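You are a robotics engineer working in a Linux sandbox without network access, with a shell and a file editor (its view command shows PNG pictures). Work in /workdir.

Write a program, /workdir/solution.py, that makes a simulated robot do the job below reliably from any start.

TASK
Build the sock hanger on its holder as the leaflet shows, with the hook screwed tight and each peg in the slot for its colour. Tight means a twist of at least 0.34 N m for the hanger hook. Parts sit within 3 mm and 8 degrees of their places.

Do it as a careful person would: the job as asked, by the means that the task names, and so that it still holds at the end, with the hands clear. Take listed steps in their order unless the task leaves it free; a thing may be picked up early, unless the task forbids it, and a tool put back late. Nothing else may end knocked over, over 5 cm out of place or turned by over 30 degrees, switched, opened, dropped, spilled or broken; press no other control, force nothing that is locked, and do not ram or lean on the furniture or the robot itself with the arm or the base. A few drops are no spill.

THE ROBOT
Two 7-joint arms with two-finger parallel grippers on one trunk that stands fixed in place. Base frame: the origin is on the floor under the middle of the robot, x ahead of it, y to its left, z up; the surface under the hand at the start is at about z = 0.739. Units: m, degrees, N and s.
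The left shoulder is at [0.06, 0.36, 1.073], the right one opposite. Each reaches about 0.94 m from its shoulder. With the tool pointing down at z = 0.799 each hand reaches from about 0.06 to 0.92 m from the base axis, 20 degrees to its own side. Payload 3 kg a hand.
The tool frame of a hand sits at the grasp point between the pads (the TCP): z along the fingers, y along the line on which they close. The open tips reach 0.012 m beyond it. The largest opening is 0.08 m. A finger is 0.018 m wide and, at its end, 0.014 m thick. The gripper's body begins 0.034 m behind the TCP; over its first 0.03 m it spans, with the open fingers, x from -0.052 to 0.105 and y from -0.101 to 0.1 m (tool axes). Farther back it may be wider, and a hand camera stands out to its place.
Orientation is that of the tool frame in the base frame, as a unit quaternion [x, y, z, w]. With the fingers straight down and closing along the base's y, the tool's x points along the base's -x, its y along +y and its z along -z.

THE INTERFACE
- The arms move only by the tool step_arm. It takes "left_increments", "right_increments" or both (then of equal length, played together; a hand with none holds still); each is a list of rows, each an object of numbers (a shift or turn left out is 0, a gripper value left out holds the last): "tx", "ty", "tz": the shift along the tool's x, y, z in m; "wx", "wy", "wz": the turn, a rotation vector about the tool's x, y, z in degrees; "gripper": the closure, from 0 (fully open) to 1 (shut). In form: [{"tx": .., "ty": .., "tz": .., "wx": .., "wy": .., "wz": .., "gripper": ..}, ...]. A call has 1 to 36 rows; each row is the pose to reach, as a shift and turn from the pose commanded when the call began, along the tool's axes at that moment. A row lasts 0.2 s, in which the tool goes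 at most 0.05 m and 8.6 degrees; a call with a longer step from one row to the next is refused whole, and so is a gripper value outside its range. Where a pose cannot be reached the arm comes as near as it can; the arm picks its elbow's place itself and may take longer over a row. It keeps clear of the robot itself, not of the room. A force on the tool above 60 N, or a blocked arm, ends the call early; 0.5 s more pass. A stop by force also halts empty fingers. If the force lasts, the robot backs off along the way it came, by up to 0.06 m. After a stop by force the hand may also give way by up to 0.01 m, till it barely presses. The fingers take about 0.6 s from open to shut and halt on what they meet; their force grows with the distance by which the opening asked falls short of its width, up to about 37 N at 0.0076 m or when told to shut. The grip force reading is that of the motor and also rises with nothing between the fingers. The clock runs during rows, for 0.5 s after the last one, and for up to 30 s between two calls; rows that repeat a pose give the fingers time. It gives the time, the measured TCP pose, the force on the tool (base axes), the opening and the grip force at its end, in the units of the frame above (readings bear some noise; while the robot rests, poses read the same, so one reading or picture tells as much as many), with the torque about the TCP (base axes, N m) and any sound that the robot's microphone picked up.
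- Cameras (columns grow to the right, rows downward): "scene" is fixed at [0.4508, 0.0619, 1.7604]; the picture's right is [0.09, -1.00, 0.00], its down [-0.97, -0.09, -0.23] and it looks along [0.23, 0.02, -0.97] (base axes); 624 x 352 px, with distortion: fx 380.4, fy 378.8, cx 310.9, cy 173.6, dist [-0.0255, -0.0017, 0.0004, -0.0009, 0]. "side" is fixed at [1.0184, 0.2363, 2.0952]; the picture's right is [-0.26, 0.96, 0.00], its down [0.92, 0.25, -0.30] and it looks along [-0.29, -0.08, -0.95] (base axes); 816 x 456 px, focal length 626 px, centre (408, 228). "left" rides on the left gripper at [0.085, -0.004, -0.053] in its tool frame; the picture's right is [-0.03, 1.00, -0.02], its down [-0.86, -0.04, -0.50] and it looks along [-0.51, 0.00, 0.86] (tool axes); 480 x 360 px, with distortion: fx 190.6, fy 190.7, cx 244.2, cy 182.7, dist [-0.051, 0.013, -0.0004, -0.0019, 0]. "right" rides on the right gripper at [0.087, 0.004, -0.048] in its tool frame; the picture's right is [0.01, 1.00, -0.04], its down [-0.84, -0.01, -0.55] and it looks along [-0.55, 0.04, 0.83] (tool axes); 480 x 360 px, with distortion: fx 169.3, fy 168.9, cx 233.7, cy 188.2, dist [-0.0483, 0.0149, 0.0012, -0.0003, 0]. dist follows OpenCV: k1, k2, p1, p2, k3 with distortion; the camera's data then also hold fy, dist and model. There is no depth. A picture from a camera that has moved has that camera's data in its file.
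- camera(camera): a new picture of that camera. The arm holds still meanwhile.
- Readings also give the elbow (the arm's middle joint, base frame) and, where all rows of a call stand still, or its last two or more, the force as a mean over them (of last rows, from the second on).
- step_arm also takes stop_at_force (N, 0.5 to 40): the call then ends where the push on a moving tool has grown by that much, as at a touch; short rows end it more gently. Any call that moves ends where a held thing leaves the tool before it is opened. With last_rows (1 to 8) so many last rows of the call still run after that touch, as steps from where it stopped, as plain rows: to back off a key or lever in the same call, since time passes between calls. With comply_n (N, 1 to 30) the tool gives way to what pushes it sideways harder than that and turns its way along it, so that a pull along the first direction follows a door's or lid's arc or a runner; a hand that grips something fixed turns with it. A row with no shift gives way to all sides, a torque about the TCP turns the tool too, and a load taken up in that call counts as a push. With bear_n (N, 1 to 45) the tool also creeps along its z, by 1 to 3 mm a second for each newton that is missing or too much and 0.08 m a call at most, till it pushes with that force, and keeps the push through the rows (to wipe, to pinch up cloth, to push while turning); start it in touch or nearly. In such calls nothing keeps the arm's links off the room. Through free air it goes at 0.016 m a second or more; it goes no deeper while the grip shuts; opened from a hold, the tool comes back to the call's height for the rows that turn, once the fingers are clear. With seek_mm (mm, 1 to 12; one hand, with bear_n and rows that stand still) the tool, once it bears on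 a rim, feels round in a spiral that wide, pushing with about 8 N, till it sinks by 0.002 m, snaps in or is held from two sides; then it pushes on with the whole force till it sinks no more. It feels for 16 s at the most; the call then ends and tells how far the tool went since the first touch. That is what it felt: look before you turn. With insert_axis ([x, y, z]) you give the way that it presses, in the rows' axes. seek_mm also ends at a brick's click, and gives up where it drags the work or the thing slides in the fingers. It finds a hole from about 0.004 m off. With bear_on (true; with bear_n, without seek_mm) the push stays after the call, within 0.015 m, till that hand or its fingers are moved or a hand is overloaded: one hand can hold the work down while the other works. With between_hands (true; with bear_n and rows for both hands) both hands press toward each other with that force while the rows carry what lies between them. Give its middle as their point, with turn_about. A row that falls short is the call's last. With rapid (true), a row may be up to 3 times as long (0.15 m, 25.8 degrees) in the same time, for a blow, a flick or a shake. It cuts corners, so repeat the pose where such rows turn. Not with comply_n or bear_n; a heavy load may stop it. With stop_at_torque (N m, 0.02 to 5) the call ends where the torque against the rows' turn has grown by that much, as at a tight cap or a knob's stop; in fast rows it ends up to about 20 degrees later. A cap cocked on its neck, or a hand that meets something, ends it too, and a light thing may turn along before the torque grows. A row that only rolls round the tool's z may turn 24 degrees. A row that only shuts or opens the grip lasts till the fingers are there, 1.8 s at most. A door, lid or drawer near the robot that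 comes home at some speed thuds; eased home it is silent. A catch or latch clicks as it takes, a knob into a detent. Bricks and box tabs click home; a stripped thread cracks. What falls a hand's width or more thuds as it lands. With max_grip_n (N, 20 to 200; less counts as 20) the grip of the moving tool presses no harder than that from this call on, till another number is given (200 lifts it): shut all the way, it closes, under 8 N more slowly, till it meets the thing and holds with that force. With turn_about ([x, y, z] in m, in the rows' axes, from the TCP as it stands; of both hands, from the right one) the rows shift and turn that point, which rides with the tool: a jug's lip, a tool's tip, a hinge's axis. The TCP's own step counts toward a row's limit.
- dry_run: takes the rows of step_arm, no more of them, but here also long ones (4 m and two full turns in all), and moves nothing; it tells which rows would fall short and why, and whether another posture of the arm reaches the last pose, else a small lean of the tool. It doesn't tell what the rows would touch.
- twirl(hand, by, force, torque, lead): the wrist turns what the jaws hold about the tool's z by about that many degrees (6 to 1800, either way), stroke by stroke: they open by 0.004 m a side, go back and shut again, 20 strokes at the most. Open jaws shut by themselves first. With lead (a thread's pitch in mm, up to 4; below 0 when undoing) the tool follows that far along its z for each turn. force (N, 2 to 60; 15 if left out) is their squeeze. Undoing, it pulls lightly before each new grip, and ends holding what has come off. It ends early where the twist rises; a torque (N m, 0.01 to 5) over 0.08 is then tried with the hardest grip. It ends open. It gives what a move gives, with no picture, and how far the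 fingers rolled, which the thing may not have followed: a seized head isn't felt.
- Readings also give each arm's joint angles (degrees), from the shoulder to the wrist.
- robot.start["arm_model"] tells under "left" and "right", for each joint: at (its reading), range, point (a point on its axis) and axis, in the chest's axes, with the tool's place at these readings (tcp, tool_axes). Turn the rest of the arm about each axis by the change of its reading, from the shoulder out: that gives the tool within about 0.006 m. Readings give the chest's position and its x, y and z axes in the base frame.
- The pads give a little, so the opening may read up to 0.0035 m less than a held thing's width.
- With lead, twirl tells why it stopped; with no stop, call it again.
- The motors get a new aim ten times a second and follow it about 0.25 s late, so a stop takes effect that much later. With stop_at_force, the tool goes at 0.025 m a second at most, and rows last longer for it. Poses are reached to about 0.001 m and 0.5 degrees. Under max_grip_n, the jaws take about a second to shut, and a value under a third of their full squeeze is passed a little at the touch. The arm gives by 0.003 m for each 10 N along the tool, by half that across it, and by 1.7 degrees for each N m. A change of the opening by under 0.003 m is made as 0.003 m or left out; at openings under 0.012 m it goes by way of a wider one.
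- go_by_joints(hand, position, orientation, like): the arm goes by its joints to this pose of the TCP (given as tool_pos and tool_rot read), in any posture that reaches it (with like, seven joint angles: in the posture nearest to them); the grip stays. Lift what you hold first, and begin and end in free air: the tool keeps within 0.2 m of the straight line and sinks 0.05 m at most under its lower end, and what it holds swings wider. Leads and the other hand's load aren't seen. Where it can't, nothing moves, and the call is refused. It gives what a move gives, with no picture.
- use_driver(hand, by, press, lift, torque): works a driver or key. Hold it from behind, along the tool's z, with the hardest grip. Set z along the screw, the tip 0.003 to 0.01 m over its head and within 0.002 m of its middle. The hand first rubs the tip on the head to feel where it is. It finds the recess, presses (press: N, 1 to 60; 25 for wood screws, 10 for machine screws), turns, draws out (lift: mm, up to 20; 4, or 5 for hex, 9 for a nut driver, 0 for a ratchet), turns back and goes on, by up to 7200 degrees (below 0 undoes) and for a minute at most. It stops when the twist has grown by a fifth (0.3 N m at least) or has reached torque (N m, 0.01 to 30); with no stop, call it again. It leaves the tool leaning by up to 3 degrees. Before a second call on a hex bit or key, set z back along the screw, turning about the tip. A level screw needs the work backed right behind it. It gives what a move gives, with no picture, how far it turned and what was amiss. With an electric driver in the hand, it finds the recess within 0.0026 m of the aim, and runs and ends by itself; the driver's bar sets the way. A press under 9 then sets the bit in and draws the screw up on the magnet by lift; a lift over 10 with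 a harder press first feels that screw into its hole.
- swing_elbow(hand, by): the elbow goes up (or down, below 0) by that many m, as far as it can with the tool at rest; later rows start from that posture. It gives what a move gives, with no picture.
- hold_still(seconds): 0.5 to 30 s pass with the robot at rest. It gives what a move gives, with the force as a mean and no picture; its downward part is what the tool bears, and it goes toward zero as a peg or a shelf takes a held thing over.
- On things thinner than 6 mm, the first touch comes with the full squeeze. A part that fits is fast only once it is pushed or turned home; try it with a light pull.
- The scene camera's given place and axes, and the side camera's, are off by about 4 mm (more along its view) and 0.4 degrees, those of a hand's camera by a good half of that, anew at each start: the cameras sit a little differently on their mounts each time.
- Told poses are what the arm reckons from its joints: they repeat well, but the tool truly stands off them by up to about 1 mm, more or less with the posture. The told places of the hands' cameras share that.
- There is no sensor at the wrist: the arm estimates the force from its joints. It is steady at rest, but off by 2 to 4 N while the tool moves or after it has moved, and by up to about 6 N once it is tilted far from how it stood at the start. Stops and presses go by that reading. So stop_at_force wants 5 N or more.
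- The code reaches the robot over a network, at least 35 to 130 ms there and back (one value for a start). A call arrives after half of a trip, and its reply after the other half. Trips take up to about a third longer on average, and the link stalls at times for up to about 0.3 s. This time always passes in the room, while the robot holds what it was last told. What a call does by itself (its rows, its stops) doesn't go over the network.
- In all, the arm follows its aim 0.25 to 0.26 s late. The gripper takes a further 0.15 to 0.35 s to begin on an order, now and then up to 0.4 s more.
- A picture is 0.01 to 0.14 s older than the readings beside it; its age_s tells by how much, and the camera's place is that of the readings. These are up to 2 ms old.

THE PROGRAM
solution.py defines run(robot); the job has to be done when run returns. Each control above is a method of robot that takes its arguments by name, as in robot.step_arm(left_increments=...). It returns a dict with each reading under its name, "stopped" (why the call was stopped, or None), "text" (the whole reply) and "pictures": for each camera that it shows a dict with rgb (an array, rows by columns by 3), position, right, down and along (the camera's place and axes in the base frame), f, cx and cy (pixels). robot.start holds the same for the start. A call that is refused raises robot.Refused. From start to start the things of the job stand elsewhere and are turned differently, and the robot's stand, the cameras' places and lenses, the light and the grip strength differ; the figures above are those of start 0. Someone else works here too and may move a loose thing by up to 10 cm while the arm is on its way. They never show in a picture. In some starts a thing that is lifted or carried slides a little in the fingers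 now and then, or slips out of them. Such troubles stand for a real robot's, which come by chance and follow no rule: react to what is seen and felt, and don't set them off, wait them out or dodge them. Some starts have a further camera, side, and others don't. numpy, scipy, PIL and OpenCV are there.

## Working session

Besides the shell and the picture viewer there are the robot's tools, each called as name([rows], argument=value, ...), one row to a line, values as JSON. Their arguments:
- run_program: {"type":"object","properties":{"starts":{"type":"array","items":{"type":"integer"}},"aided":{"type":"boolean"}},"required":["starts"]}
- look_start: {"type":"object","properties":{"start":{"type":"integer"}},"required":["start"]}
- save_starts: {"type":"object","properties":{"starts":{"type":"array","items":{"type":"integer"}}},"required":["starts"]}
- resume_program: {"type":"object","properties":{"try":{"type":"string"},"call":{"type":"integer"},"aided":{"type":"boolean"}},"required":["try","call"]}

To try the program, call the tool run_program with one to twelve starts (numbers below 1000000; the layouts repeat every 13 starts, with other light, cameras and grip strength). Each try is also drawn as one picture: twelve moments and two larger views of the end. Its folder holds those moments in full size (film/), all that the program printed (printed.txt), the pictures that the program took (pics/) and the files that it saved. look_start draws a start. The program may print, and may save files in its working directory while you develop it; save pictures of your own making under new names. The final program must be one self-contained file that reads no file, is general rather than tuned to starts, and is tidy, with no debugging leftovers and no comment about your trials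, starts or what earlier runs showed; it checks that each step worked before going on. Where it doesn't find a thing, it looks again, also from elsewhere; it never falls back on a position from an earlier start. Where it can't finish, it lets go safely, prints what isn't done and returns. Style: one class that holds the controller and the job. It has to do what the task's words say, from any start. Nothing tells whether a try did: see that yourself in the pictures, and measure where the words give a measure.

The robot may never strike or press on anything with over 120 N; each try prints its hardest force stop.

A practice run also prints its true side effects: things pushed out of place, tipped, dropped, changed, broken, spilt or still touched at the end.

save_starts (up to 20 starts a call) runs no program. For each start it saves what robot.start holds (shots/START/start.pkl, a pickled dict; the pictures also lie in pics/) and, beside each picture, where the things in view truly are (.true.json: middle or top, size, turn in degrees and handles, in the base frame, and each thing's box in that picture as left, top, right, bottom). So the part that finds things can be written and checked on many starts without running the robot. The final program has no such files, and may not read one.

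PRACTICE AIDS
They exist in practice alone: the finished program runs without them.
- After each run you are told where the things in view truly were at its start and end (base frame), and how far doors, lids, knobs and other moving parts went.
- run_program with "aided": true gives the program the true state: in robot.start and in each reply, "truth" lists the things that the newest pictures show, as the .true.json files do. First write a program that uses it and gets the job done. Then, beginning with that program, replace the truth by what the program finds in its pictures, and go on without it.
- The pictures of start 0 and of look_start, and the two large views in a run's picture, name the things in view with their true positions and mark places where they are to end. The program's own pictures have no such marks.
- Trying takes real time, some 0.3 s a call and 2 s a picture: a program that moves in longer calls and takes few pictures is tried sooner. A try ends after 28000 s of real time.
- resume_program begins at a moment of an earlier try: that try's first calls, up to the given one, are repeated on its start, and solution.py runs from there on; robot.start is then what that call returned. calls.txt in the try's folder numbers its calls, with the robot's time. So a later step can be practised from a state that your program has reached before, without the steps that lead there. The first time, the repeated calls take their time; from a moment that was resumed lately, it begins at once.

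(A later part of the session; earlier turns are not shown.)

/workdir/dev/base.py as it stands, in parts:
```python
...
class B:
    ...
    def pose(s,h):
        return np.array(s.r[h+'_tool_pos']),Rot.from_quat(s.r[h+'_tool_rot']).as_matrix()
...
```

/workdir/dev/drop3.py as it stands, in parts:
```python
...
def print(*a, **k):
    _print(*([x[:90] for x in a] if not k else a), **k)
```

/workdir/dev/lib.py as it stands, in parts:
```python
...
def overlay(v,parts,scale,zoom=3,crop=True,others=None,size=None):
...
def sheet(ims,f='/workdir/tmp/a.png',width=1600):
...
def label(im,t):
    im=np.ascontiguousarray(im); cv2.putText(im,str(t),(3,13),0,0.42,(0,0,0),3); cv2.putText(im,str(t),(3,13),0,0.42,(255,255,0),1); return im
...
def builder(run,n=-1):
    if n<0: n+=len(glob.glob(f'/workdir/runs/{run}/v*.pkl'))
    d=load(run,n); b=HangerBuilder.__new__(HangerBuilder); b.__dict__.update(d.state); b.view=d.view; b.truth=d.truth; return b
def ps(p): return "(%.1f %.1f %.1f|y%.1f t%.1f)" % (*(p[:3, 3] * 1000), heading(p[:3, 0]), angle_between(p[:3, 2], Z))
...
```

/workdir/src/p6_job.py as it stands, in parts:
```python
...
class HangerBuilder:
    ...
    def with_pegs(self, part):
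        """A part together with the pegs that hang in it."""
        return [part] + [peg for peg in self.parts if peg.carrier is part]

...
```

```bash
cd /workdir && sed -n 255,640p src/p6*.py
```

```text
        def seat(kind, colour, name, on, place, depth, yaw=0):
            local = turn(Z, yaw) @ shift(size * place)
            return new_place(local, on, size * depth, wants_push=kind == "peg", kind=kind, colour=colour, name=name)

        holder = new_place(self.holder.pose, part=self.holder)
        hub = seat("hub", "teal", "hub", holder, (s.socket_top - s.hub_bottom) * Z, s.hub_bottom)
        arm_place = (s.hub_hole_at - s.tenon_at) * X + s.arm_seat * Z
        arms = [seat("arm", "white", f"arm {n + 1}", hub, arm_place, s.hub_top - s.arm_seat, 90 * n) for n in range(4)]
        hook_height = s.arm_seat + s.arm_top
        hook = seat("hook", "teal", "hook", hub, hook_height * Z, s.stud_top - hook_height)
        pegs = [[seat("peg", colour, f"{colour} peg of {arm.name}", arm,
                      (s.slot_first + slot * s.slot_pitch) * X + s.arm_top * Z, s.peg_length) for arm in arms]
                for slot, colour in enumerate(colours)]
        return [[hub], arms, [hook], *pegs]

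    def with_pegs(self, part):
        """A part together with the pegs that hang in it."""
        return [part] + [peg for peg in self.parts if peg.carrier is part]

    def refit(self, body, views, freedom, guesses=None, pivot=None):
        """Fits parts anew from guessed poses of the first one; tells whether the pictures show them."""
        trials = [[new_part(part.kind, guess @ inverse(body[0].pose) @ part.pose) for part in body]
                  for guess in guesses or [body[0].pose]]
        results = [fit(trial, views, self.scale, freedom, (6, 4, 3, 2, 2), self.others(*body),
                       None if pivot is None else shift(apply(trial[0].pose, pivot))) for trial in trials]
        shares = [result.share * (result.count >= 12) for result in results]
        if max(shares) > 0.55:
            for part, found in zip(body, trials[np.argmax(shares)]):
                part.pose = found.pose
        return max(shares) > 0.55

    def follow(self, place, views):
        """Measures anew a part that sits in its place, within the play that it has there."""
        part, tenon = place.part, self.scale * MM * SIZE.tenon_at * X
        if part.kind == "rack":
            return self.refit(self.with_pegs(part), views, (2, 2, 0, 0, 0, 1.5))
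        if part.kind != "arm":
            turns = [pose_of(place) @ turn(Z, angle) for angle in (0, -2, 2)]
            return self.refit([part], views, (0.5, 0.5, 0, 0, 0, 1.5), turns)
        swings = [pose_of(place) @ shift(tenon) @ turn(Z, angle) @ shift(-tenon) for angle in range(-9, 10, 3)]
        return self.refit(self.with_pegs(part), views, (1.5, 1.5, 0, 0, 0, 2), [part.pose] + swings, tenon)

    def shows_colour(self, part, views):
        if part.kind == "peg" and part.pose[2, 2] > 0.9:
            rgb = colour_at(views, apply(part.pose, MM * SIZE.head_height * Z))
            return rgb is not None and nearest_colour(rgb) == part.colour
        matches = [evidence(view, part.colour, self.table, self.scale, self.others(part)) for view in views]
        score, area = silhouette_score(part, views, matches, self.scale)
        return score > 0.2 * area

    def confirm(self, part, views):
        """Tells whether a loose part still is about where it was, and measures it anew."""
        if part.carrier is not None:
            shown = self.refit(self.with_pegs(part.carrier), views, (3, 3, 0, 0, 0, 2))
        else:
            lean = 0 if is_upright(part) else 1
            guesses = look_alikes(part) if abs(part.pose[2, 2]) > 0.7 else None
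            shown = self.refit([part], views, (4, 4, lean / 5, lean, lean, 4), guesses)
        in_shade = part.kind == "arm" and abs(part.pose[2, 0]) > 0.9
        return shown and (in_shade or self.shows_colour(part, views))

    def search(self, part):
        """Looks for a part that isn't where it was thought to be: first around there, then all over the table."""
        near, tried = np.r_[part.pose[:2, 3], self.table], []
        self.parts, part.carrier = self.others(part), None
        views = [self.look_at(near, 0.3, yaw) for yaw in (-70, 70)]
        for attempt in range(3):
            views += self.overview(attempt - 1) if attempt else []
            ground = cv2.dilate(self.ground, np.ones((61 + 70 * attempt,) * 2))
            lying = find_loose([part.kind], part.colour, views, self.table, self.scale, self.parts)
            places = [middle_of(found, self.scale) for found in lying]
            places += colour_spots(part.colour, views, near, ground, self.scale, self.parts)
            for place in [place for place in places if all(np.linalg.norm(place - other) > 0.04 for other in tried)][:3]:
                close = [self.look_at(place, 0.16, yaw) for yaw in (-110, 0, 110)]
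                pose = find_tumbled(part, close, place, self.table, self.scale, self.parts)
                if pose is not None:
                    part.pose = pose
                    self.take_note(part, close[-1])
                    return True
                views += close
                tried += [place] if attempt else []
        return False

    def take_note(self, part, view):
        """Adds a part that was found again; a peg may have dropped into a slot, and its own slot is as good as any."""
        self.parts = [other for other in self.parts if other.kind != "peg" or gap(other.pose, part.pose)[0] > 8 * MM]
        empty = [seat for seat in self.seats if seat.kind == "peg" and seat.part is None]
        for slot in self.rack_slots() + empty if part.kind == "peg" and part.pose[2, 2] > 0.95 else ():
            *aside, height = (inverse(pose_of(slot)) @ part.pose)[:3, 3]
            if np.linalg.norm(aside) < 8 * MM and -5 * MM < height < 50 * MM:
                part.pose, part.carrier = shift(max(height, 0) * Z) @ pose_of(slot), slot.on.part
                self.parts.append(part)
                if slot.colour == part.colour and self.sits(part, slot, view):
                    slot.part = part
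                elif slot.colour == part.colour or slot.colour is not None and height < 15 * MM:
                    raise RuntimeError(f"a {part.colour} peg is stuck halfway in a slot")
                return
        self.parts.append(part)

    # Planning

    def loose_parts(self, kind, colour=None):
        return [part for part in self.others(*(seat.part for seat in self.seats))
                if part.kind == kind and colour in (None, part.colour)]

    def rack_slots(self):
        """The empty slots of the racks."""
        slots = [new_place(local, new_place(rack.pose, part=rack), self.scale * MM * SIZE.peg_length, colour=None)
                 for rack in self.parts if rack.kind == "rack" for local in rack_places(np.eye(4), self.scale)]
        return [slot for slot in slots if all(gap(pose_of(slot), other.pose)[0] > 0.015 for other in self.parts)]

    def stations(self, part, maps):
        """Places where a part can be put down to be taken anew, each with a way round for it."""
        places = []
        if part.kind != "peg" or part.pose[2, 2] < 0.9:
            spots = map(new_place, free_spots(part, maps, self.ground, self.holder.pose[:3, 3], self.scale))
            places += [(spot, way) for spot in spots for way in ways_down(part, spot.local, self.scale)]
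        if part.kind == "peg":
            places += product(self.rack_slots(), ways_in("peg"))
        return places

    def way_out(self, part, others):
        """The shift that gets a part out from under the others, or None."""
        if part.carrier is not None:
            return 0 * Z
        roofs, walls = (relief([other for other in others if other.kind not in kinds], self.table, self.scale)[0]
                        for kinds in (["holder"], ["hub", "arm", "hook"]))
        return way_free(part, self.scale, roofs, walls, self.holder.pose[:3, 3])

    def taking_costs(self, part, grips, others=None):
        """Costs by hand and grip of taking a part from among the others."""
        others = others or self.others(part)
        way = self.way_out(part, others)
        if way is None:
            return np.full((len(HANDS), len(grips.poses)), np.inf)
        poses = [shift(share * way) @ part.pose for share in np.linspace(0, 1, 5 if way.any() else 1)]
        costs = holding_costs(poses, grips, relief(others, self.table, self.scale)).max(0) + REGRIP_COST * way.any()
        costs[[hand not in self.free_hands for hand in HANDS]] = np.inf
        for failed in self.failed_moves:
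            if failed.part is part:
                costs[HANDS.index(failed.hand)] += [3 * (gap(grip, failed.grip)[1] < 8) for grip in grips.poses]
        return costs

    def plan(self, part, seats, aside=False):
        """For each seat, the part's next move on its cheapest way there.

        With aside, that move ends on a spot that will stay clear of the hanger.
        """
        grips, maps = firm_grips(part.kind, self.scale), self.surroundings(part)
        start = self.taking_costs(part, grips)
        ends = [[(seat, way) for way in ways_in(part.kind)] for seat in seats]
        goals = [ending_costs(ways, grips, maps) + fitting_costs(part.kind, ways, grips) for ways in ends]
        moves = [cheapest_move(part, grips, ways, start + costs + (np.inf if aside else 0)) for ways, costs in zip(ends, goals)]
        if max(move.cost for move in moves) < 2 * REGRIP_COST:
            return moves
        if aside:
            maps = relief(self.others(part) + [stand_in(seat) for seat in self.seats[:5]], self.table, self.scale)
        stops = self.stations(part, maps)
        stop_costs = ending_costs(stops, grips, maps)
        onward = np.array([onward_costs(costs, stops, stop_costs) for costs in goals])[..., None, None]
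        moves = [cheapest_move(part, grips, stops, start + stop_costs + rest, move) for move, rest in zip(moves, onward)]
        if min(move.cost for move in moves) < ROUGH_COST or part.carrier is not None:
            return moves
        grips = rough_grips(part, self.scale, self.surroundings(part)[0])
        best = np.argsort(self.taking_costs(part, grips).min(0))[:60]
        grips = grip_set(*(values[best] for values in vars(grips).values()))
        totals = self.taking_costs(part, grips) + ending_costs(stops, grips, maps) + ROUGH_COST / 2
        totals[[place.on is not None or tilt_between(place.local @ way, part.pose) > 3 for place, way in stops]] = np.inf
        return [cheapest_move(part, grips, stops, totals + rest.clip(0, ROUGH_COST), move) for move, rest in zip(moves, onward)]

    def hemmed_in_by(self, seat):
        """The loose parts that will be hard to take once a seat is filled."""
        def is_hemmed_in(part):
            grips = firm_grips(part.kind, self.scale)
            before, after = (self.taking_costs(part, grips, self.others(part) + more).min() for more in ([], [stand_in(seat)]))
            return after >= before + 5

        return [part for part in self.loose_parts("arm") + self.loose_parts("hook")
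                if seat.kind in ("hub", "arm") and gap(part.pose, pose_of(seat))[0] < 0.28 and is_hemmed_in(part)]

    def make_room(self, stuck):
        """The move that takes a part off again because the hanger hems a loose one in, or None."""
        filled = [seat for seat in self.seats if seat.part is not None]
        on_top = [seat for seat in filled if not any(other.on is seat or other.kind == "hook" for other in filled)]
        for part in stuck if on_top else ():
            rest = self.others(part, *(seat.part for seat in filled))
            grips = rough_grips(part, self.scale, relief(rest, self.table, self.scale)[0])
            now, cleared = (self.taking_costs(part, grips, others).min(initial=np.inf) for others in (None, rest))
            if now > cleared + 5:
                seat = min(on_top, key=lambda seat: gap(seat.part.pose, part.pose)[0])
                seat.part.carrier = seat.on.part
                move = self.plan(seat.part, [seat], aside=True)[0]
                if np.isfinite(move.cost):
                    seat.part = None
                    return move
                seat.part.carrier = None
        return None

    def plan_slide(self, rack, goal):
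        """The move that slides a rack to a pose under the tips of the open fingers."""
        grips = firm_grips("rack", self.scale)
        poses = [blend(rack.pose, goal, share) for share in np.linspace(0, 1, 6)]
        costs = holding_costs(poses, grips, self.surroundings(*self.with_pegs(rack))).max(0)
        return cheapest_move(rack, grips, [(new_place(goal), np.eye(4))], costs[None])

    def clearing_slide(self, part):
        """The slide that gains the most room between a rack and a part that lies near it, or None."""
        options = [(gain, rack, way) for rack in self.loose_parts("rack") for gain, way in ways_off(
            rack, middle_of(part, self.scale), self.scale, self.surroundings(*self.with_pegs(rack))[2], self.ground)]
        for _, rack, way in sorted(options, key=lambda option: -option[0]):
            move = self.plan_slide(rack, shift(way) @ rack.pose)
            if np.isfinite(move.cost):
                return move
        return None

    def next_move(self, seats):
        """The move to make for a step's empty seats, with the loose parts shared out among them, or None."""
        wanted = self.loose_parts(seats[0].kind, seats[0].colour)
        in_the_way = [self.hemmed_in_by(seat) for seat in seats]
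        options = [self.plan(part, seats) for part in wanted]
        costs = np.reshape([[min(move.cost, 1000) for move in row] for row in options], (-1, len(seats)))
        if move := self.make_room([part for part, row in zip(wanted, costs) if row.min() == 1000]):
            return move
        allowed = [(i, j) for i, j in np.argwhere(costs < 1000) if all(part is wanted[i] for part in in_the_way[j])]
        shared_out = [pair for pair in zip(*linear_sum_assignment(costs)) if pair in allowed and costs[pair] < ROUGH_COST / 2]
        if allowed:
            i, j = max(shared_out, key=costs.item) if shared_out else min(allowed, key=costs.item)
            return options[i][j]
        moves = [move for part in self.parts if any(part is other for other in sum(in_the_way, [])) for move in
                 self.plan(part, [seat for seat in self.seats if seat.kind == part.kind and seat.part is None], aside=True)]
        moves = [move for move in moves if np.isfinite(move.cost)] or [options[i][j] for i, j in np.argwhere(costs < 1000)]
        return min(moves, key=lambda move: move.cost, default=None)

    # Handling parts

    def holding(self):
        return self.opening(self.load.hand) > 2.5 * MM

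    def reach_for(self, hand, target, opening):
        """Brings the open fingers down round a part; tells whether nothing was in their way."""
        self.grip(hand, opening)
        if self.go(hand, shift(0.04 * Z) @ target, 0.02):
            self.go(hand, target, 5 * MM, stop_at_force=9)
        return gap(self.tool(hand), target)[0] < 3 * MM

    def pick(self, move):
        """Takes the part; gives None if it has to be planned for anew, else whether it is held."""
        hand, part = move.hand, move.part
        above = self.hover(hand, part.pose @ move.grip, 0.06)
        if self.travel(hand, above, FULL_OPENING) and not self.confirm(part, [self.look(hand)]):
            if not self.confirm(part, [self.look_at(middle_of(part, self.scale), 0.2, yaw) for yaw in (-45, 45)]):
                self.search(part)
                return None
            self.travel(hand, above, FULL_OPENING)
        if not self.arrived(hand, above):
            return False
        target, way = part.pose @ move.grip, self.way_out(part, self.others(part))
        cost = pose_costs(hand, target[None], move.opening, self.surroundings(part))[0]
        if way is None or np.isinf(cost) or gap(above, target)[1] > 20:
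            return None
        if self.reach_for(hand, target, move.opening):
            self.grip(hand, 0.0)
            self.load = Record(move=move, part=part, hand=hand, in_tool=inverse(move.grip), way_out=way)
            if self.holding() and (move.rough or abs(self.opening(hand) - move.width) < 3.5 * MM):
                return True
        self.let_go(move)
        return False

    def lift_out(self, move):
        hand, part = move.hand, move.part
        if self.load.way_out.any():
            self.go(hand, shift(DRAG_HEIGHT * Z) @ self.aims[hand], 5 * MM, stop_at_force=6)
            self.go(hand, shift(self.load.way_out) @ self.aims[hand], 5 * MM, stop_at_force=10)
        self.go(hand, shift((0.025 if part.carrier is None else 0.085) * Z) @ self.aims[hand], 0.012)
        part.carrier = None

    def aim(self, move):
        """Brings the load over its place by a picture that shows both; gives the tool's end pose, or None."""
        hand, part, place = move.hand, move.part, move.place
        above = shift((0.03 if place.on is None else place.depth + 8 * MM) * Z)
        target = pose_of(place) @ move.way @ inverse(self.load.in_tool)
        for _ in range(3):
            if not (self.holding() and self.travel(hand, above @ target) and self.holding()):
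                return None
            if place.on is None:
                return target
            view = self.look(hand)
            if part.kind != "peg":
                self.load.in_tool = measure_held(part, view, self.scale, self.others(part))
            self.follow(place.on, [view])
            before, target = target, pose_of(place) @ move.way @ inverse(self.load.in_tool)
            distance, angle = gap(before, target)
            if distance < 4 * MM and angle < 3:
                break
            nearly_in = shift((3 * MM + place.depth / 6) * Z) @ target
            if np.isinf(pose_costs(hand, nearly_in[None], move.opening, self.surroundings(part))[0]):
                return None
        self.play(hand, route(hand, self.aims[hand], above @ target, 5 * MM) + [above @ target])
        return target if self.holding() else None

    def insert_peg(self, move, target):
        """Lowers a peg into a slot, trying a little to each side while it lands on the rim.

        Once in, it stays: drawing it out of the push fit would lift the hanger.
        """
        hand, slot = move.hand, pose_of(move.place)
        for aside in PROBES:
            tried = shift(slot[:3, :2] @ aside) @ target
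            entry, rim = (shift((height - move.way[2, 3]) * Z) @ tried for height in (PUSH_FIT_LENGTH, move.place.depth))
            if aside.any():
                self.play(hand, [shift(6 * MM * Z) @ pose for pose in (self.aims[hand], self.aims[hand], rim, rim)])
            self.go(hand, entry, 5 * MM, stop_at_force=7)
            if self.height_over(hand, rim) < -4 * MM:
                if self.holding():
                    short, in_arm = shift(min(move.way[2, 3], 4 * MM) * Z), move.place.on.part.kind == "arm"
                    firm = self.bear_down(hand, short @ tried, PUSH_FIT_FORCE if in_arm else 15)
                    move.place.wants_push = in_arm and not (firm and self.height_over(hand, tried) < 4 * MM)
                return True
            if not self.holding():
                break
        return False

    def insert(self, move, target):
        """Lowers the load into its place, feeling for the way where it catches; tells whether it went in."""
        hand, place = move.hand, move.place
        if place.on is None:
            self.press(hand, target)
            return self.holding()
        if move.part.kind == "peg":
            return self.insert_peg(move, target)
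        if move.part.kind == "hook":
            target = shift((place.depth - MM) * Z) @ target
        return self.work_in(hand, target) and self.holding()

    def deliver(self, move):
        """Puts the load in its place, aiming anew each time that it misses; tells whether it is in."""
        for _ in range(3):
            target = self.aim(move)
            if target is None:
                return False
            if self.insert(move, target):
                return True
            self.go(move.hand, shift((move.place.depth + 8 * MM) * Z) @ self.aims[move.hand], 0.012)
        return False

    def put_aside(self, move):
        """Changes a move so that it puts the load down to be taken anew, and does so; tells whether it is down."""
        maps = self.surroundings(move.part)
        stops = self.stations(move.part, maps)
        tools = np.reshape([pose_of(place) @ way @ inverse(self.load.in_tool) for place, way in stops], (-1, 4, 4))
        costs = pose_costs(move.hand, shift(3 * MM * Z) @ tools, move.opening, maps)
        while self.holding() and np.isfinite(costs).any():
            best = costs.argmin()
            move.place, move.way = stops[best]
            if self.deliver(move):
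                return True
            costs[np.linalg.norm((tools - tools[best])[:, :3, 3], axis=1) < 0.04] = np.inf
        return False

    def let_go(self, move):
        self.load = None
        if self.opening(move.hand) < move.opening - 2 * MM:
            self.grip(move.hand, max(move.opening, self.opening(move.hand) + 8 * MM))
        self.go(move.hand, self.hover(move.hand, self.aims[move.hand], 0.045), 0.015)

    def twist(self, hand):
        return self.reading[hand + "_wrist_torque"][2]

    def tighten(self, hand, tools, idle_twist):
        """Turns the held hook through poses a degree apart, a few at a time; tells whether the twist rose to tight."""
        while tools and self.holding():
            twists = []
            while not twists or len(twists) < 3 and np.mean(twists) > TIGHT_TWIST:
                self.go(hand, tools[0], stop_at_torque=2 * TIGHT_TWIST)
                twists.append(self.twist(hand) - idle_twist)
            if np.mean(twists) > TIGHT_TWIST:
                return True
            tools = tools[1 if twists[0] > TIGHT_TWIST / 3 else 4:]
        return False

    def screw(self, move):
        """Runs the hook down the stud in half turns, letting go of its ring to go back; tells whether it is tight."""
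        hand, hook, seat, idle_twists = move.hand, move.part, pose_of(move.place), [self.twist(move.hand)]
        pose = shift([*seat[:2, 3], hook.pose[2, 3]]) @ turn(Z, heading(hook.pose[:3, 0]))
        grip, caught = inverse(pose) @ self.aims[hand], False
        for stroke in range(22):
```

```bash
cd /workdir && cat dev/lib.py dev/ln dev/st dev/drop3.py; ls runs | tail -12; dev/st runs/042_*
```

```text
import glob,pickle,sys,os,json,time
sys.path.insert(0,'/workdir/dev')
for _f in sorted(glob.glob('/workdir/src/p*.py')): exec(compile(open(_f).read(),_f,'exec'))
np.set_printoptions(precision=4,suppress=True,linewidth=170)
def lview(f,mounts,opening=0.08):
    d=pickle.load(open(f,'rb')); r=d['r']
    st=pickle.load(open('/workdir/shots/%s/start.pkl'%f.split('_start')[1].split('/')[0],'rb'))
    v=make_view(d)
    for h in HANDS:
        if st['pictures'][h]['f']==d['f']:
            T=shift(st[h+'_tool_pos']); T[:3,:3]=Rotation.from_quat(st[h+'_tool_rot']).as_matrix()
            v=make_view(d,h,v.told@inverse(make_view(st['pictures'][h]).told)@T,opening,mounts.setdefault(h,np.eye(4)))
    v.r=r; v.name=f; return v
def overlay(v,parts,scale,zoom=3,crop=True,others=None,size=None):
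    im=cv2.resize(v.rgb,None,fx=zoom,fy=zoom,interpolation=cv2.INTER_CUBIC); allp=[]
    for p in parts:
        P,T,_=outline(p,v,scale,parts if others is None else others)
        if len(P)==0: continue
        o,s,_=find_edges(v,P,T,3); px=(project(v,P)[0]+0.5)*zoom-0.5; allp.append(px)
        for q,a,b in zip(px,o,s): cv2.circle(im,tuple(np.round(q).astype(int)),1,(0,255,0) if abs(a)<0.7 and b>3 else (255,0,0),-1)
    if crop and allp:
        px=np.vstack(allp); lo=np.maximum(px.min(0)-12*zoom,0).astype(int); hi=(px.max(0)+12*zoom).astype(int)
        im=im[lo[1]:hi[1],lo[0]:hi[0]]
    if size and max(im.shape[:2])>size: k=size/max(im.shape[:2]); im=cv2.resize(im,None,fx=k,fy=k,interpolation=cv2.INTER_AREA)
    return im[::-1,::-1].copy() if v.hand else im
def sheet(ims,f='/workdir/tmp/a.png',width=1600):
    rows=[[]]
    for i in ims:
        if rows[-1] and sum(j.shape[1]+3 for j in rows[-1])+i.shape[1]>width: rows.append([])
        rows[-1].append(i)
    rs=[]
    for r in rows:
        H=max(i.shape[0] for i in r); rs.append(np.hstack([np.pad(i,((0,H-i.shape[0]),(0,3),(0,0))) for i in r]))
    W=max(i.shape[1] for i in rs)
    cv2.imwrite(f,np.vstack([np.pad(i,((0,3),(0,W-i.shape[1]),(0,0))) for i in rs])[...,::-1])
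def label(im,t):
    im=np.ascontiguousarray(im); cv2.putText(im,str(t),(3,13),0,0.42,(0,0,0),3); cv2.putText(im,str(t),(3,13),0,0.42,(255,255,0),1); return im
def load(run,n):
    d=pickle.load(open(f'/workdir/runs/{run}/v{n:03d}.pkl','rb')); return Record(**d)
def survey_views(run,count=13):
    st=load(run,count+1).state
    V=[load(run,n).view for n in range(count)]
    for v in V: v.mount=st['mounts'][v.hand]; v.balance=st['balances'][v.hand]
    return V,Record(**st)
def builder(run,n=-1):
    if n<0: n+=len(glob.glob(f'/workdir/runs/{run}/v*.pkl'))
    d=load(run,n); b=HangerBuilder.__new__(HangerBuilder); b.__dict__.update(d.state); b.view=d.view; b.truth=d.truth; return b
def ps(p): return "(%.1f %.1f %.1f|y%.1f t%.1f)" % (*(p[:3, 3] * 1000), heading(p[:3, 0]), angle_between(p[:3, 2], Z))
def raw_view(run,n,b,opening=0.08):
    """a picture of a run without debug files, with mounts from builder b of the same start"""
    f=glob.glob(f'/workdir/runs/{run}/pics/{n:03d}_*.png')[0]; hand=f[:-4].split('_')[-1]
    d=json.load(open(f[:-4]+'.json')); d['rgb']=cv2.imread(f)[...,::-1].copy()
    v=make_view(d); ref=[x for x in b.refs if x.hand==hand][0]
    return make_view(d,hand,v.told@inverse(ref.told)@ref.tool,opening,b.mounts[hand],b.balances[hand])
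#!/bin/bash
# ln RUN FROM TO [WIDTH]
sed -n "$2,$3p" runs/$1/log.txt | sed 's/{"[a-z]* joints allow[^}]*}//; s/  */ /g; s/stop_at_force/saf/; s/ q \[[^]]*\]//; s/stopped in row \([0-9]*\) ([a-z]* hand): the force on the tool changed.*/r\1 force/' | grep -v "=travel True\|=look_at\|^ *plan \|^ *confirm \|=confirm True\|^ *aim \|^ *let_go\|^ *insert \|^ *shows_colour\|=shows_colour T\|=reach_for T\|carry_out\|^ *pick \|^ *next_move\|=pick T\|^ *reach_for\|^ *press \|^ *sits \|^ *deliver\|^ *lift_out" | cut -c1-${4:-170}
#!/usr/bin/env python
"""st RUN... : one line story per run"""
import sys,re
for run in sys.argv[1:]:
    out=[]; pic=0
    for n,l in enumerate(open('/workdir/runs/%s/log.txt'%run.split('/')[-1])):
        l=l.strip()
        if l.startswith('PIC'): pic=l.split()[1]
        m=re.match(r'=next_move move\[([\d.]+) (\w)\w+ (\w+)/(\w+)\(.*?t([\d.]+)\).*final=(.*?)\]',l)
        if m: out.append('%s%s%.0f%s%s'%(m[3][:2],m[2].upper(),float(m[1]),'t%.0f'%float(m[5]) if float(m[5])>3 else '','>' if m[6]=='station' else ''))
        elif l.startswith('DROP'): out.append('DROP')
        elif 'left the tool' in l: out.append('SLIP')
        elif l.startswith('search'): out.append('S@%s'%pic)
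        elif l.startswith('=search False'): out.append('LOST')
        elif re.match(r'=(pick|deliver|insert|sits|confirm|screw|square_up|travel|slide|fetch) False',l): out.append('!%s:%d'%(l[1:4],n+1))
        elif re.match(r'(swing|push_home|rub|put_aside|slide|fetch|put_back)',l): out.append(l[:4])
        elif 'Error' in l: out.append(l[:100])
    print(run[-8:],' '.join(out))

# a forced peg drop on the way, like a slip, once for each colour
_play = HangerBuilder.play; _lo = HangerBuilder.lift_out
_D = Record(rng=None, armed=False, left={})
def lift_out(self, move):
    if _D.rng is None: _D.rng = np.random.default_rng(int(1e6 * self.table) + SEED)
    _lo(self, move)
    if move.part.kind == "peg":
        _D.left[move.part.colour] = _D.left.get(move.part.colour, int(_D.rng.integers(1, 5))) - 1
        _D.armed = _D.left[move.part.colour] == 0
def play(self, hand, poses, opening=None, **options):
    if self.load and self.load.hand == hand and _D.armed and not options:
        _D.armed = False; k = int(_D.rng.uniform(0.3, 0.7) * len(poses)); some = poses[:min(k + 5, 20)]; rows = rows_for(self.aims[hand], some)
        g = float(np.clip(1 - (self.opening(hand) + 0.014) / 0.08, 0, 1))
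        for r in rows[min(k, 15):]: r["gripper"] = g
        self.reading = self.robot.step_arm(**{hand + "_increments": rows}); self.aims[hand] = some[-1]
        self.load.part.pose = self.tool(hand) @ self.load.in_tool
        L("DROP", self.load.part.kind, self.load.part.colour)
        _play(self, hand, [self.aims[hand]], 0.0)
        return False
    return _play(self, hand, poses, opening, **options)
HangerBuilder.play = play; HangerBuilder.lift_out = lift_out
_print = print
def print(*a, **k):
    _print(*([x[:90] for x in a] if not k else a), **k)
041_start114
041_start115
041_start116
041_start117
042_start108
042_start109
042_start110
042_start111
042_start112
042_start113
042_start114
042_start115
start108 arL12> huL0 arL2 arL1 rub  arL0 arL0 rub  hoL14t94> hoL0 peR5 DROP !del:860 S@41 LOST peR5 peR3 peR2 S@69 LOST
start109 huR1 arL8 arL4 rub  arL2 arL1 hoL23t93> hoL1 peL5 peR3 peR2 DROP !del:904 S@46 peR2 slid rub  !sli:1050 S@56 slid rub  !sli:1116 S@62 peR76t86> S@68 peR76t86> S@75 peL67t86> peL67t86> peL67t86> peL67t86> peL67t86> peL67t86> peL67t86> peL67t86> peL67t86> S@98 peL20t86> peR2 !con:1757 !con:1772 S@110 peR2 !con:1835 !con:1850 S@119 peR2 !con:1913 !con:1928 S@128 peR2 !con:1991 !con:2006 S@137 peR2 !con:2069 !con:2084 S@146 peR2 !con:2147 !con:2162 S@155 peR2 !con:2225 !con:2240 S@164 peR2 !con:2303 !con:2318 S@173 peR2 !con:2381 !con:2396 S@182 peR2 !con:2459 !con:2474 S@191 peR2 !con:2537 !con:2552 S@200 peR2 !con:2615 !con:2630 S@209 peR2 !con:2693 !con:2708 S@218 peR2 !con:2771 !con:2786 S@227 peR2 !con:2849 !con:2864 S@236 peR2 !con:2927 !con:2942 S@245 peR2 !con:3005 !con:3020 S@254 peR2 !con:3083 !con:3098 S@263 peR2 !con:3161 !con:3176 S@272 peR2 !con:3239 !con:3254 S@281 peR2 !con:3317 !con:3332 S@290 peR2 !con:3395 !con:3410 S@299 peR2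 !con:3473 !con:3488 S@308 peR2 !con:3551 !con:3566 S@317 peR2 !con:3629 !con:3644 S@326 peR2 !con:3707 !con:3722 S@335 peR2 !con:3785 !con:3800 S@344 peR2 !con:3863 !con:3878 S@353 peR2 !con:3941 !con:3956 S@362 peR2 !con:4019 !con:4034 S@371 peR2 !con:4097 !con:4112 S@380 peR2 !con:4175 !con:4190 S@389 peR2 !con:4253 !con:4268 S@398 peR2 !con:4331 !con:4346 S@407 peR2 !con:4409 !con:4424 S@416 slid rub  !sli:4495 slid rub  !sli:4514 slid rub  !sli:4533 slid rub  !sli:4552 slid rub 
start110 arL11> huL4 arL3 arL1 arL1 arL0 hoL14t94> SLIP !del:465 S@33 hoL16t108> hoL0 !con:579 !con:596 S@43 hoL0 peR3 peL3 DROP !del:1038 S@62 peL3 peR2 fetc S@78 put_ peL29t87> peL19t86> !con:1459 !con:1476 S@89 peL21t87> peL2 peR4 DROP !del:1705 S@104 peR1 peR1 peL1 SLIP !del:1915 S@117 peL1 slid rub  !sli:2060 S@127 peR73t86> S@133 peR23t86> peL4 peR4 peL0 DROP !del:2433 S@151 peL0 push peR0 slid rub  peR57t86> S@171 peR18t87> SLIP !del:2818 S@178 peR18t86> peL0 slid rub  slid rub  swin swin swin swin
start111 hoL55t94> S@14 huL0 arL3 arL0 arL0 arL0 hoL17t108> hoL0 !con:538 !con:555 S@41 hoL0 peR4 peL4 peL3 DROP !del:1085 S@62 peL3 slid rub  !sli:1232 S@72 peR76t86> S@78 peR18t86> peL3 peR6 peL6 peL4 DROP !del:1659 S@98 peR1 slid rub  !sli:1808 S@108 peR77t85> peR81t85> !pic:1906 peR79t84> !con:1939 !con:1956 S@120 peL61t87> S@127 peL20t87> peL21t87> peL4 peL8 DROP !del:2307 S@143 peL4 peR4 peR0 peR59t86> S@164 peL19t86> peL1 slid rub  slid rub  swin swin swin
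start112 huL3 !con:104 !con:119 S@16 huL0 arL3 arL3 arL2 arL0 hoL19t94> hoL21t93> hoL47t93> S@43 hoL16t107> hoL0 !con:669 !con:686 S@53 hoL0 peL3 peR3 peL3 DROP !del:1283 S@74 peL2 slid rub  slid rub  fetc !con:1521 put_ peR24t86> !con:1665 peL4 peR11 !con:1821 push peR8 push peL3 peR0 DROP !del:2125 S@120 fetc S@127 put_ peR27t86> peR19t86> peR0 peL6 peR6 DROP !del:2598 S@146 peL1 peL0 peL58t93> S@160 peL15t86> !con:2903 peL16t88> !con:2954 peR0 slid rub  slid rub  swin swin swin swin swin swin swin swin swin
start113 arR34> S@14 arR43> S@20 huL7 arR3 arL1 arL1 arR0 hoL15t94> hoR2 peR3 peR2 DROP !del:1068 S@55 peR2 peR2 slid rub  !sli:1276 S@68 slid rub  slid rub  fetc S@76 put_ rub  slid rub  slid rub  slid rub 
start114 arL34> S@14 arL45> S@20 huL1 arR6 arL3 arL0 arL0 hoL14t94> hoR0 peL6 DROP !del:949 S@52 peR4 peR4 peR2 fetc !fet:1220 S@70 fetc !fet:1312 S@83 fetc !fet:1402 S@96 fetc !fet:1494 S@109 fetc !fet:1584 S@122 fetc !fet:1675 S@135
start115 arL8> huL4 rub  arR17 arR4 arL2 arL0 hoL15t94> hoR0 peR3 DROP !del:823 S@42 LOST peR2 peR2 peR2 S@67 slid rub  fetc !fet:1218 S@76 fetc !fet:1311 S@89 fetc !fet:1403 S@102 fetc !fet:1518 S@118 slid rub 
```

```bash
cd /workdir && dev/ln 042_start109 1660 1800 200; sed -n 1,200p src/p3_vision.py | sed -n '/^def fit(/,/^def [a-z]/p'
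```

```text
 PIC 102 left
 look_at [0.7487 0.3712 0.7556] 0.16 110
 travel left (747.0 375.9 844.1|y-70.0 t180.0) 0.08
 #672 l 14r g80 [746.7 376.1 888.5] F [1.3, -0.8, -3.4] Tz -0.01 w79.6/0 t1343 
 #673 l 9r {'saf': 12} [746.7 375.4 844.3] F [-1.1, -0.5, -1.5] Tz 0.17 w79.6/0 t1345 
 PIC 103 left
 take_note peg/yellow(744.2 353.6 756.9|y86.1 t86.1) view103
 =search True cpu4.3
 inspect
 look_at [0.7419 0.0021 0.828 ] 0.22 0 -10
 travel left (716.9 2.1 968.5|y180.0 t180.0) 0.08
 #675 l 18r g80 [716.7 2.7 968.1] F [-2.0, 1.5, -0.6] Tz 0.15 w79.6/0 t1353 
 PIC 104 left
 refit holder 0.77 n171 /3 d [-0.2 -0.4 -0. ] [-0. -0. 0.] (741.7 1.6 748.0|y43.4 t0.0) 
 refit hub 0.90 n46 /3 d [-0.4 -0.3 -0. ] [ 0. -0. 1.2] (741.9 1.7 797.4|y43.0 t0.0) TRUE d[-0.9 0.3 -1.1] y-139.0 t0
 refit arm 0.86 n172 /8 d [-0.6 -0.5 -0. ] [0. 0. 0.] (798.2 56.3 814.0|y44.5 t0.0) TRUE d[ 0.8 -0.3 -0.9] y44.0 t0
 refit arm 0.95 n167 /8 d [-0.2 -0.5 -0. ] [-0. -0. -0.] (687.6 59.5 814.0|y133.1 t0.0) TRUE d[-0.6 0.5 -0.9] y133.0 t0
 refit arm 0.98 n203 /8 d [-0.3 -0.2 -0. ] [0. 0. 0.] (684.6 -53.4 814.0|y-135.1 t0.0) TRUE d[-0.6 -0.6 -0.9] y-135.0 t0
 refit arm 0.87 n184 /8 d [-0.7 -0.1 0. ] [-0. 0. -0.] (795.6 -55.4 814.0|y-45.6 t0.0) TRUE d[ 0.4 -0.6 -0.9] y-46.0 t0
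=advance None cpu12.5
advance [4]
 make_room []
 =next_move move[20.3 left peg/yellow(744.2 353.6 756.9|y86.1 t86.1) grip(7.7 0.0 5.1|y-0.0 t135.0) end(656.1 -267.4 838.0|y84.5 t0.0) final=station] cpu3.3
 travel left (743.1 349.1 824.9|y77.4 t138.9) 0.08
 #677 l 17r g80 [743.3 348.7 887.9] F [-0.4, 0.3, 1.2] Tz 0.12 w79.6/0 t1362 
 #678 l 13r {'saf': 12} [742.2 348.5 824. ] F [1.8, -1.1, -0.8] Tz 0.38 w79.6/0 t1365 
 PIC 105 left
 refit peg 0.95 n80 /1 d [ 0.4 -0. -0.1] [ 0.5 0.4 -0. ] (744.6 353.5 756.8|y78.3 t86.4) TRUE d[-0.3 -0.4 -1. ] y-103.0 t85
 #680 l 1r g30 [742.3 348.5 824.1] F [1.8, -1.1, -0.8] Tz 0.38 w30.2/0 t1366 
 #681 l 1r [743.1 348.3 804.2] F [-0.1, 0.3, -1.1] Tz 0.07 w30.2/0 t1367 
 #682 l 8r {'saf': 9} [743.1 349.1 764.9] F [0.0, 1.0, 0.6] Tz 0.23 w30.2/0 t1369 
 #683 l 1r g0 [743.1 349. 764.9] F [0.0, 1.1, 0.4] Tz 0.22 w16.9/67 t1371 
 #684 l 3r [742.9 348.9 789.5] F [-0.7, -0.4, -2.9] Tz -0.01 w16.9/67 t1372 
 travel left (656.8 -259.8 920.9|y84.5 t135.0)
 #685 l 20r [ 662.5 -221.3 946.2] F [1.0, 2.2, -1.8] Tz 0.13 w16.9/67 t1376 
 #686 l 3r [ 656.1 -259.7 920.6] F [0.8, -1.2, -1.7] Tz 0.16 w16.9/67 t1378 
 PIC 106 left
 refit rack 0.83 n181 /1 d [ 0.3 1.7 -0. ] [ 0. 0. -0.1] (674.3 -310.1 748.0|y84.4 t0.0) 
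 #688 l 2r [ 657. -258.9 920.4] F [0.4, -1.4, -1.9] Tz 0.11 w16.9/67 t1379 
 =aim (657.2 -258.1 843.2|y84.4 t135.0) 
 insert_peg move[20.3 left peg/yellow(656.2 -266.6 915.3|y84.0 t0.1) grip(7.7 0.0 5.1|y-0.0 t135.0) end(656.4 -265.7 838.0|y84.4 t0.0) final=station] (657.2 -258.1 843.2|y84.4 t135.0)
 #689 l 13r {'saf': 7} [ 656.9 -257.6 856. ] F [-0.8, -2.2, 1.7] Tz 0.29 w16.9/67 t1382 
 bear_down left (657.2 -258.1 847.2|y84.4 t135.0) 15
 #690 l 2r {'saf': 25} [ 656.4 -256.8 850.8] F [-0.7, -2.2, -0.5] Tz 0.2 w16.9/67 t1383 
 #691 l 2r {'saf': 25} [ 657. -257.5 846.1] F [0.3, 0.2, 0.1] Tz 0.25 w16.9/67 t1384 
 #692 l 1r {'saf': 25} [ 657. -257.3 844.4] F [1.0, -0.7, 1.1] Tz 0.28 w16.9/66 t1385 
 =bear_down False 
 =insert_peg True 
 =insert True 
 =deliver True 
 #693 l 1r g30 [ 656.8 -257.4 843.9] F [0.2, -0.7, 0.0] Tz 0.28 w29.9/0 t1386 
 #694 l 4r [ 656.6 -257.3 888.9] F [1.1, -0.5, -0.6] Tz -0.15 w29.9/0 t1387 
 PIC 107 left
 height_in_place peg/yellow(656.2 -265.0 839.3|y84.1 t0.1) station view107
 refit rack 0.43 n67 /1 d [0. 0. 0.] [0. 0. 0.] (674.3 -310.1 748.0|y84.4 t0.0) 
 refit peg 0.80 n36 /18 d [ 0.1 -0.7 -16.2] [0. 0.1 0.2] (656.3 -265.7 823.0|y84.4 t0.0) TRUE d[-0.3 -0.3 -0.3] y-102.0 t0
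 =height_in_place -0.0009859 
 =sits True 
=advance None cpu3.8
advance [4]
 make_room []
 =next_move move[1.6 right peg/yellow(656.3 -265.7 824.0|y84.4 t0.0) grip(0.0 0.0 13.0|y-150.0 t180.0) end(702.7 43.4 835.9|y133.1 t0.0) final=yellow peg of arm 2] 
 travel right (656.3 -265.7 897.0|y-65.6 t180.0) 0.08
 #696 l 20r [ 579. 392.9 1027.5] F [1.3, -1.7, -0.7] Tz 0.06 w29.9/0 t1393 
 #697 l 7r [ 549.1 658.7 1061.2] F [1.2, 0.0, -2.7] Tz 0.05 w29.9/0 t1396 
 #698 r 15r g80 [ 656.6 -265. 896.5] F [-0.3, 0.2, -0.1] Tz 0.21 w79.9/0 t1399 
 PIC 108 right
 refit rack 0.34 n93 /1 d [0. 0. 0.] [0. 0. 0.] (674.3 -310.1 748.0|y84.4 t0.0) 
 =confirm False 
 look_at [ 0.6563 -0.2657 0.8066] 0.2 -45
 travel right (645.7 -255.1 929.8|y135.0 t180.0) 0.08
 #700 r 20r g80 [ 646.1 -255.4 930. ] F [-1.0, 0.7, 0.6] Tz 0.07 w79.9/0 t1404 
 PIC 109 right
 look_at [ 0.6563 -0.2657 0.8066] 0.2 45
 travel right (645.7 -276.3 929.8|y-135.0 t180.0) 0.08
 #702 r 12r g80 [ 646.4 -276.4 929.7] F [-0.9, 2.0, 1.0] Tz -0.09 w79.9/0 t1407 
 PIC 110 right
 refit rack 0.42 n199 /1 d [0. 0. 0.] [0. 0. 0.] (674.3 -310.1 748.0|y84.4 t0.0) 
 =confirm False 
 search peg/yellow(656.3 -265.7 824.0|y84.4 t0.0)
 look_at [ 0.6563 -0.2657 0.748 ] 0.3 -70
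 travel right (634.1 -204.6 957.8|y110.0 t180.0) 0.08
 #704 r 15r g80 [ 634. -204.9 958.3] F [-0.6, 1.5, 0.9] Tz -0.11 w79.9/0 t1411 
 PIC 111 right
 look_at [ 0.6563 -0.2657 0.748 ] 0.3 70
 travel right (634.1 -326.8 957.8|y-110.0 t180.0) 0.08
 #706 r 18r g80 [ 634.8 -326.6 957.1] F [-0.4, 1.9, 1.1] Tz 0.13 w79.9/0 t1416 
 PIC 112 right
 look_at [ 0.658 -0.268 0.824] 0.16 -110
 travel right (658.0 -273.0 912.5|y90.0 t180.0) 0.08
 #708 r 20r g80 [ 656.9 -275.3 914.8] F [-1.3, 1.5, 1.7] Tz 0.11 w79.9/0 t1421 
 #709 r 1r g80 [ 658. -273.5 912.3] F [-1.0, -0.1, 1.3] Tz 0.18 w79.9/0 t1421 
 PIC 113 right
 look_at [ 0.658 -0.268 0.824] 0.16 0
 travel right (663.0 -268.0 912.5|y180.0 t180.0) 0.08
 #711 r 12r g80 [ 663.2 -268. 912.9] F [-1.5, 1.0, 1.0] Tz 0.27 w79.9/0 t1425 
 PIC 114 right
 look_at [ 0.658 -0.268 0.824] 0.16 110
 travel right (656.3 -263.3 912.5|y-70.0 t180.0) 0.08
def fit(body, views, scale, freedom, reaches=(4, 3, 2, 2), others=(), frame=None, calibrate=False):
    """Moves parts, as one rigid body, so that their edges match the pictures.

    freedom holds the expected errors along (mm) and about (degrees) the axes of frame. With
    calibrate, the scale and the camera's mount are fitted too. Gives the share of the edges
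    that were found in place, their number, and the scale.
    """
    frame = shift(middle_of(body[0], scale)) if frame is None else frame
    mounts = list({id(view.mount): view.mount for view in views}.values())
    sigmas = [MM * np.array(freedom[:3]), np.radians(freedom[3:]), [0.03]]
    sigmas += [[3 * MM] * 3 + [0.005] * 3] * len(mounts) + [[0.25 * MM] * 3 + [0.0005] * 3] * len(views)
    stiffness = 1 / np.maximum(np.concatenate(sigmas if calibrate else sigmas[:2]), 1e-7) ** 2
    total = np.zeros(len(stiffness))
    for number, mount in enumerate(mounts if calibrate else ()):
        total[7 + 6 * number:][:6] = np.r_[mount[:3, 3], np.radians(rotation_of(mount))]
    found = expected = 0
    for reach in reaches:
        normal, right, found, expected = np.diag(stiffness), -stiffness * total, 0, 0
        for (number, view), part in product(enumerate(views), body):
            points, tangents, _ = outline(part, view, scale, [*body, *others])
            if len(points) < 4:
                continue
            offsets, strengths, slopes = find_edges(view, points, tangents, reach)
            rows = np.zeros((len(points), len(total)))
            rows[:, :6] = motion_slopes(frame, points, slopes)
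            if calibrate:
                shared = 7 + 6 * [mount is view.mount for mount in mounts].index(True)
                own = 7 + 6 * (len(mounts) + number)
                rows[:, 6] = (slopes * (points - part.pose[:3, 3])).sum(1)
                rows[:, shared:shared + 6] = rows[:, own:own + 6] = -motion_slopes(camera_of(view), points, slopes)
                offsets = offsets - rows[:, own:own + 6] @ total[own:own + 6]
            weights = edge_weights(offsets, strengths, reach / 2.5) * 2
            normal += rows.T @ (rows * weights[:, None])
            right += rows.T @ (weights * offsets)
            found += np.sum((np.abs(offsets) < 0.9) & (strengths > 3))
            expected += len(points)
        step = np.linalg.solve(normal, right)
        total += step
        motion = frame @ small_motion(step[:6]) @ inverse(frame)
        frame = frame @ shift(step[:3])
        for part in body:
            part.pose = motion @ part.pose
        if calibrate:
            scale *= 1 + step[6]
            for number, mount in enumerate(mounts):
                mount[:] = mount @ small_motion(step[7 + 6 * number:][:6])
    return Record(share=found / max(expected, 1), count=found, scale=scale)


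def small_motion(step):
```

```bash
cd /workdir/dev && rm -f ../tmp/a.png; OMP_NUM_THREADS=1 python - <<'E'
from lib import *
ims=[]
for n in (106,107,108,109,110):
    b=builder('042_start109',n)
    rack=[p for p in b.parts if p.kind=='rack' and p.pose[1,3]<0][0]
    if n in(106,108):
        for p in b.with_pegs(rack): print(n,p.kind,p.colour,ps(p.pose))
        print([ (t['name'],t.get('middle') or t.get('top')) for t in b.truth][:30] if b.truth else None)
    ims.append(label(overlay(b.view,b.with_pegs(rack),b.scale,zoom=2,crop=False,others=b.parts,size=780),n))
sheet(ims)
E
```

```text
106 rack None (819.3 -365.8 748.0|y99.1 t0.0)
106 peg blue (848.0 -404.1 824.0|y99.1 t0.0)
106 peg blue (804.1 -411.1 824.0|y99.1 t0.0)
106 peg blue (797.4 -369.3 824.0|y99.1 t0.0)
106 peg red (834.5 -320.4 824.0|y99.1 t0.0)
106 peg red (790.7 -327.4 824.0|y99.1 t0.0)
[('hanger hub', None), ('hanger arm', None), ('hanger arm', None), ('hanger arm', None), ('hanger arm', None), ('hanger peg', None), ('hanger peg', None), ('hanger peg', None), ('hanger peg', None), ('hanger peg', None), ('hanger peg', None), ('hanger peg', None), ('hanger peg', None), ('hanger peg', None), ('hanger peg', None), ('hanger peg', None)]
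108 rack None (819.3 -365.8 748.0|y99.1 t0.0)
108 peg blue (848.0 -404.1 824.0|y99.1 t0.0)
108 peg blue (804.1 -411.1 824.0|y99.1 t0.0)
108 peg blue (797.4 -369.3 824.0|y99.1 t0.0)
108 peg red (834.5 -320.4 824.0|y99.1 t0.0)
108 peg red (790.7 -327.4 824.0|y99.1 t0.0)
[('hanger hub', None), ('hanger arm', None), ('hanger arm', None), ('hanger arm', None), ('hanger arm', None), ('hanger peg', None), ('hanger peg', None), ('hanger peg', None), ('hanger peg', None), ('hanger peg', None), ('hanger peg', None), ('hanger peg', None), ('hanger peg', None), ('hanger peg', None), ('hanger peg', None), ('hanger peg', None)]
```

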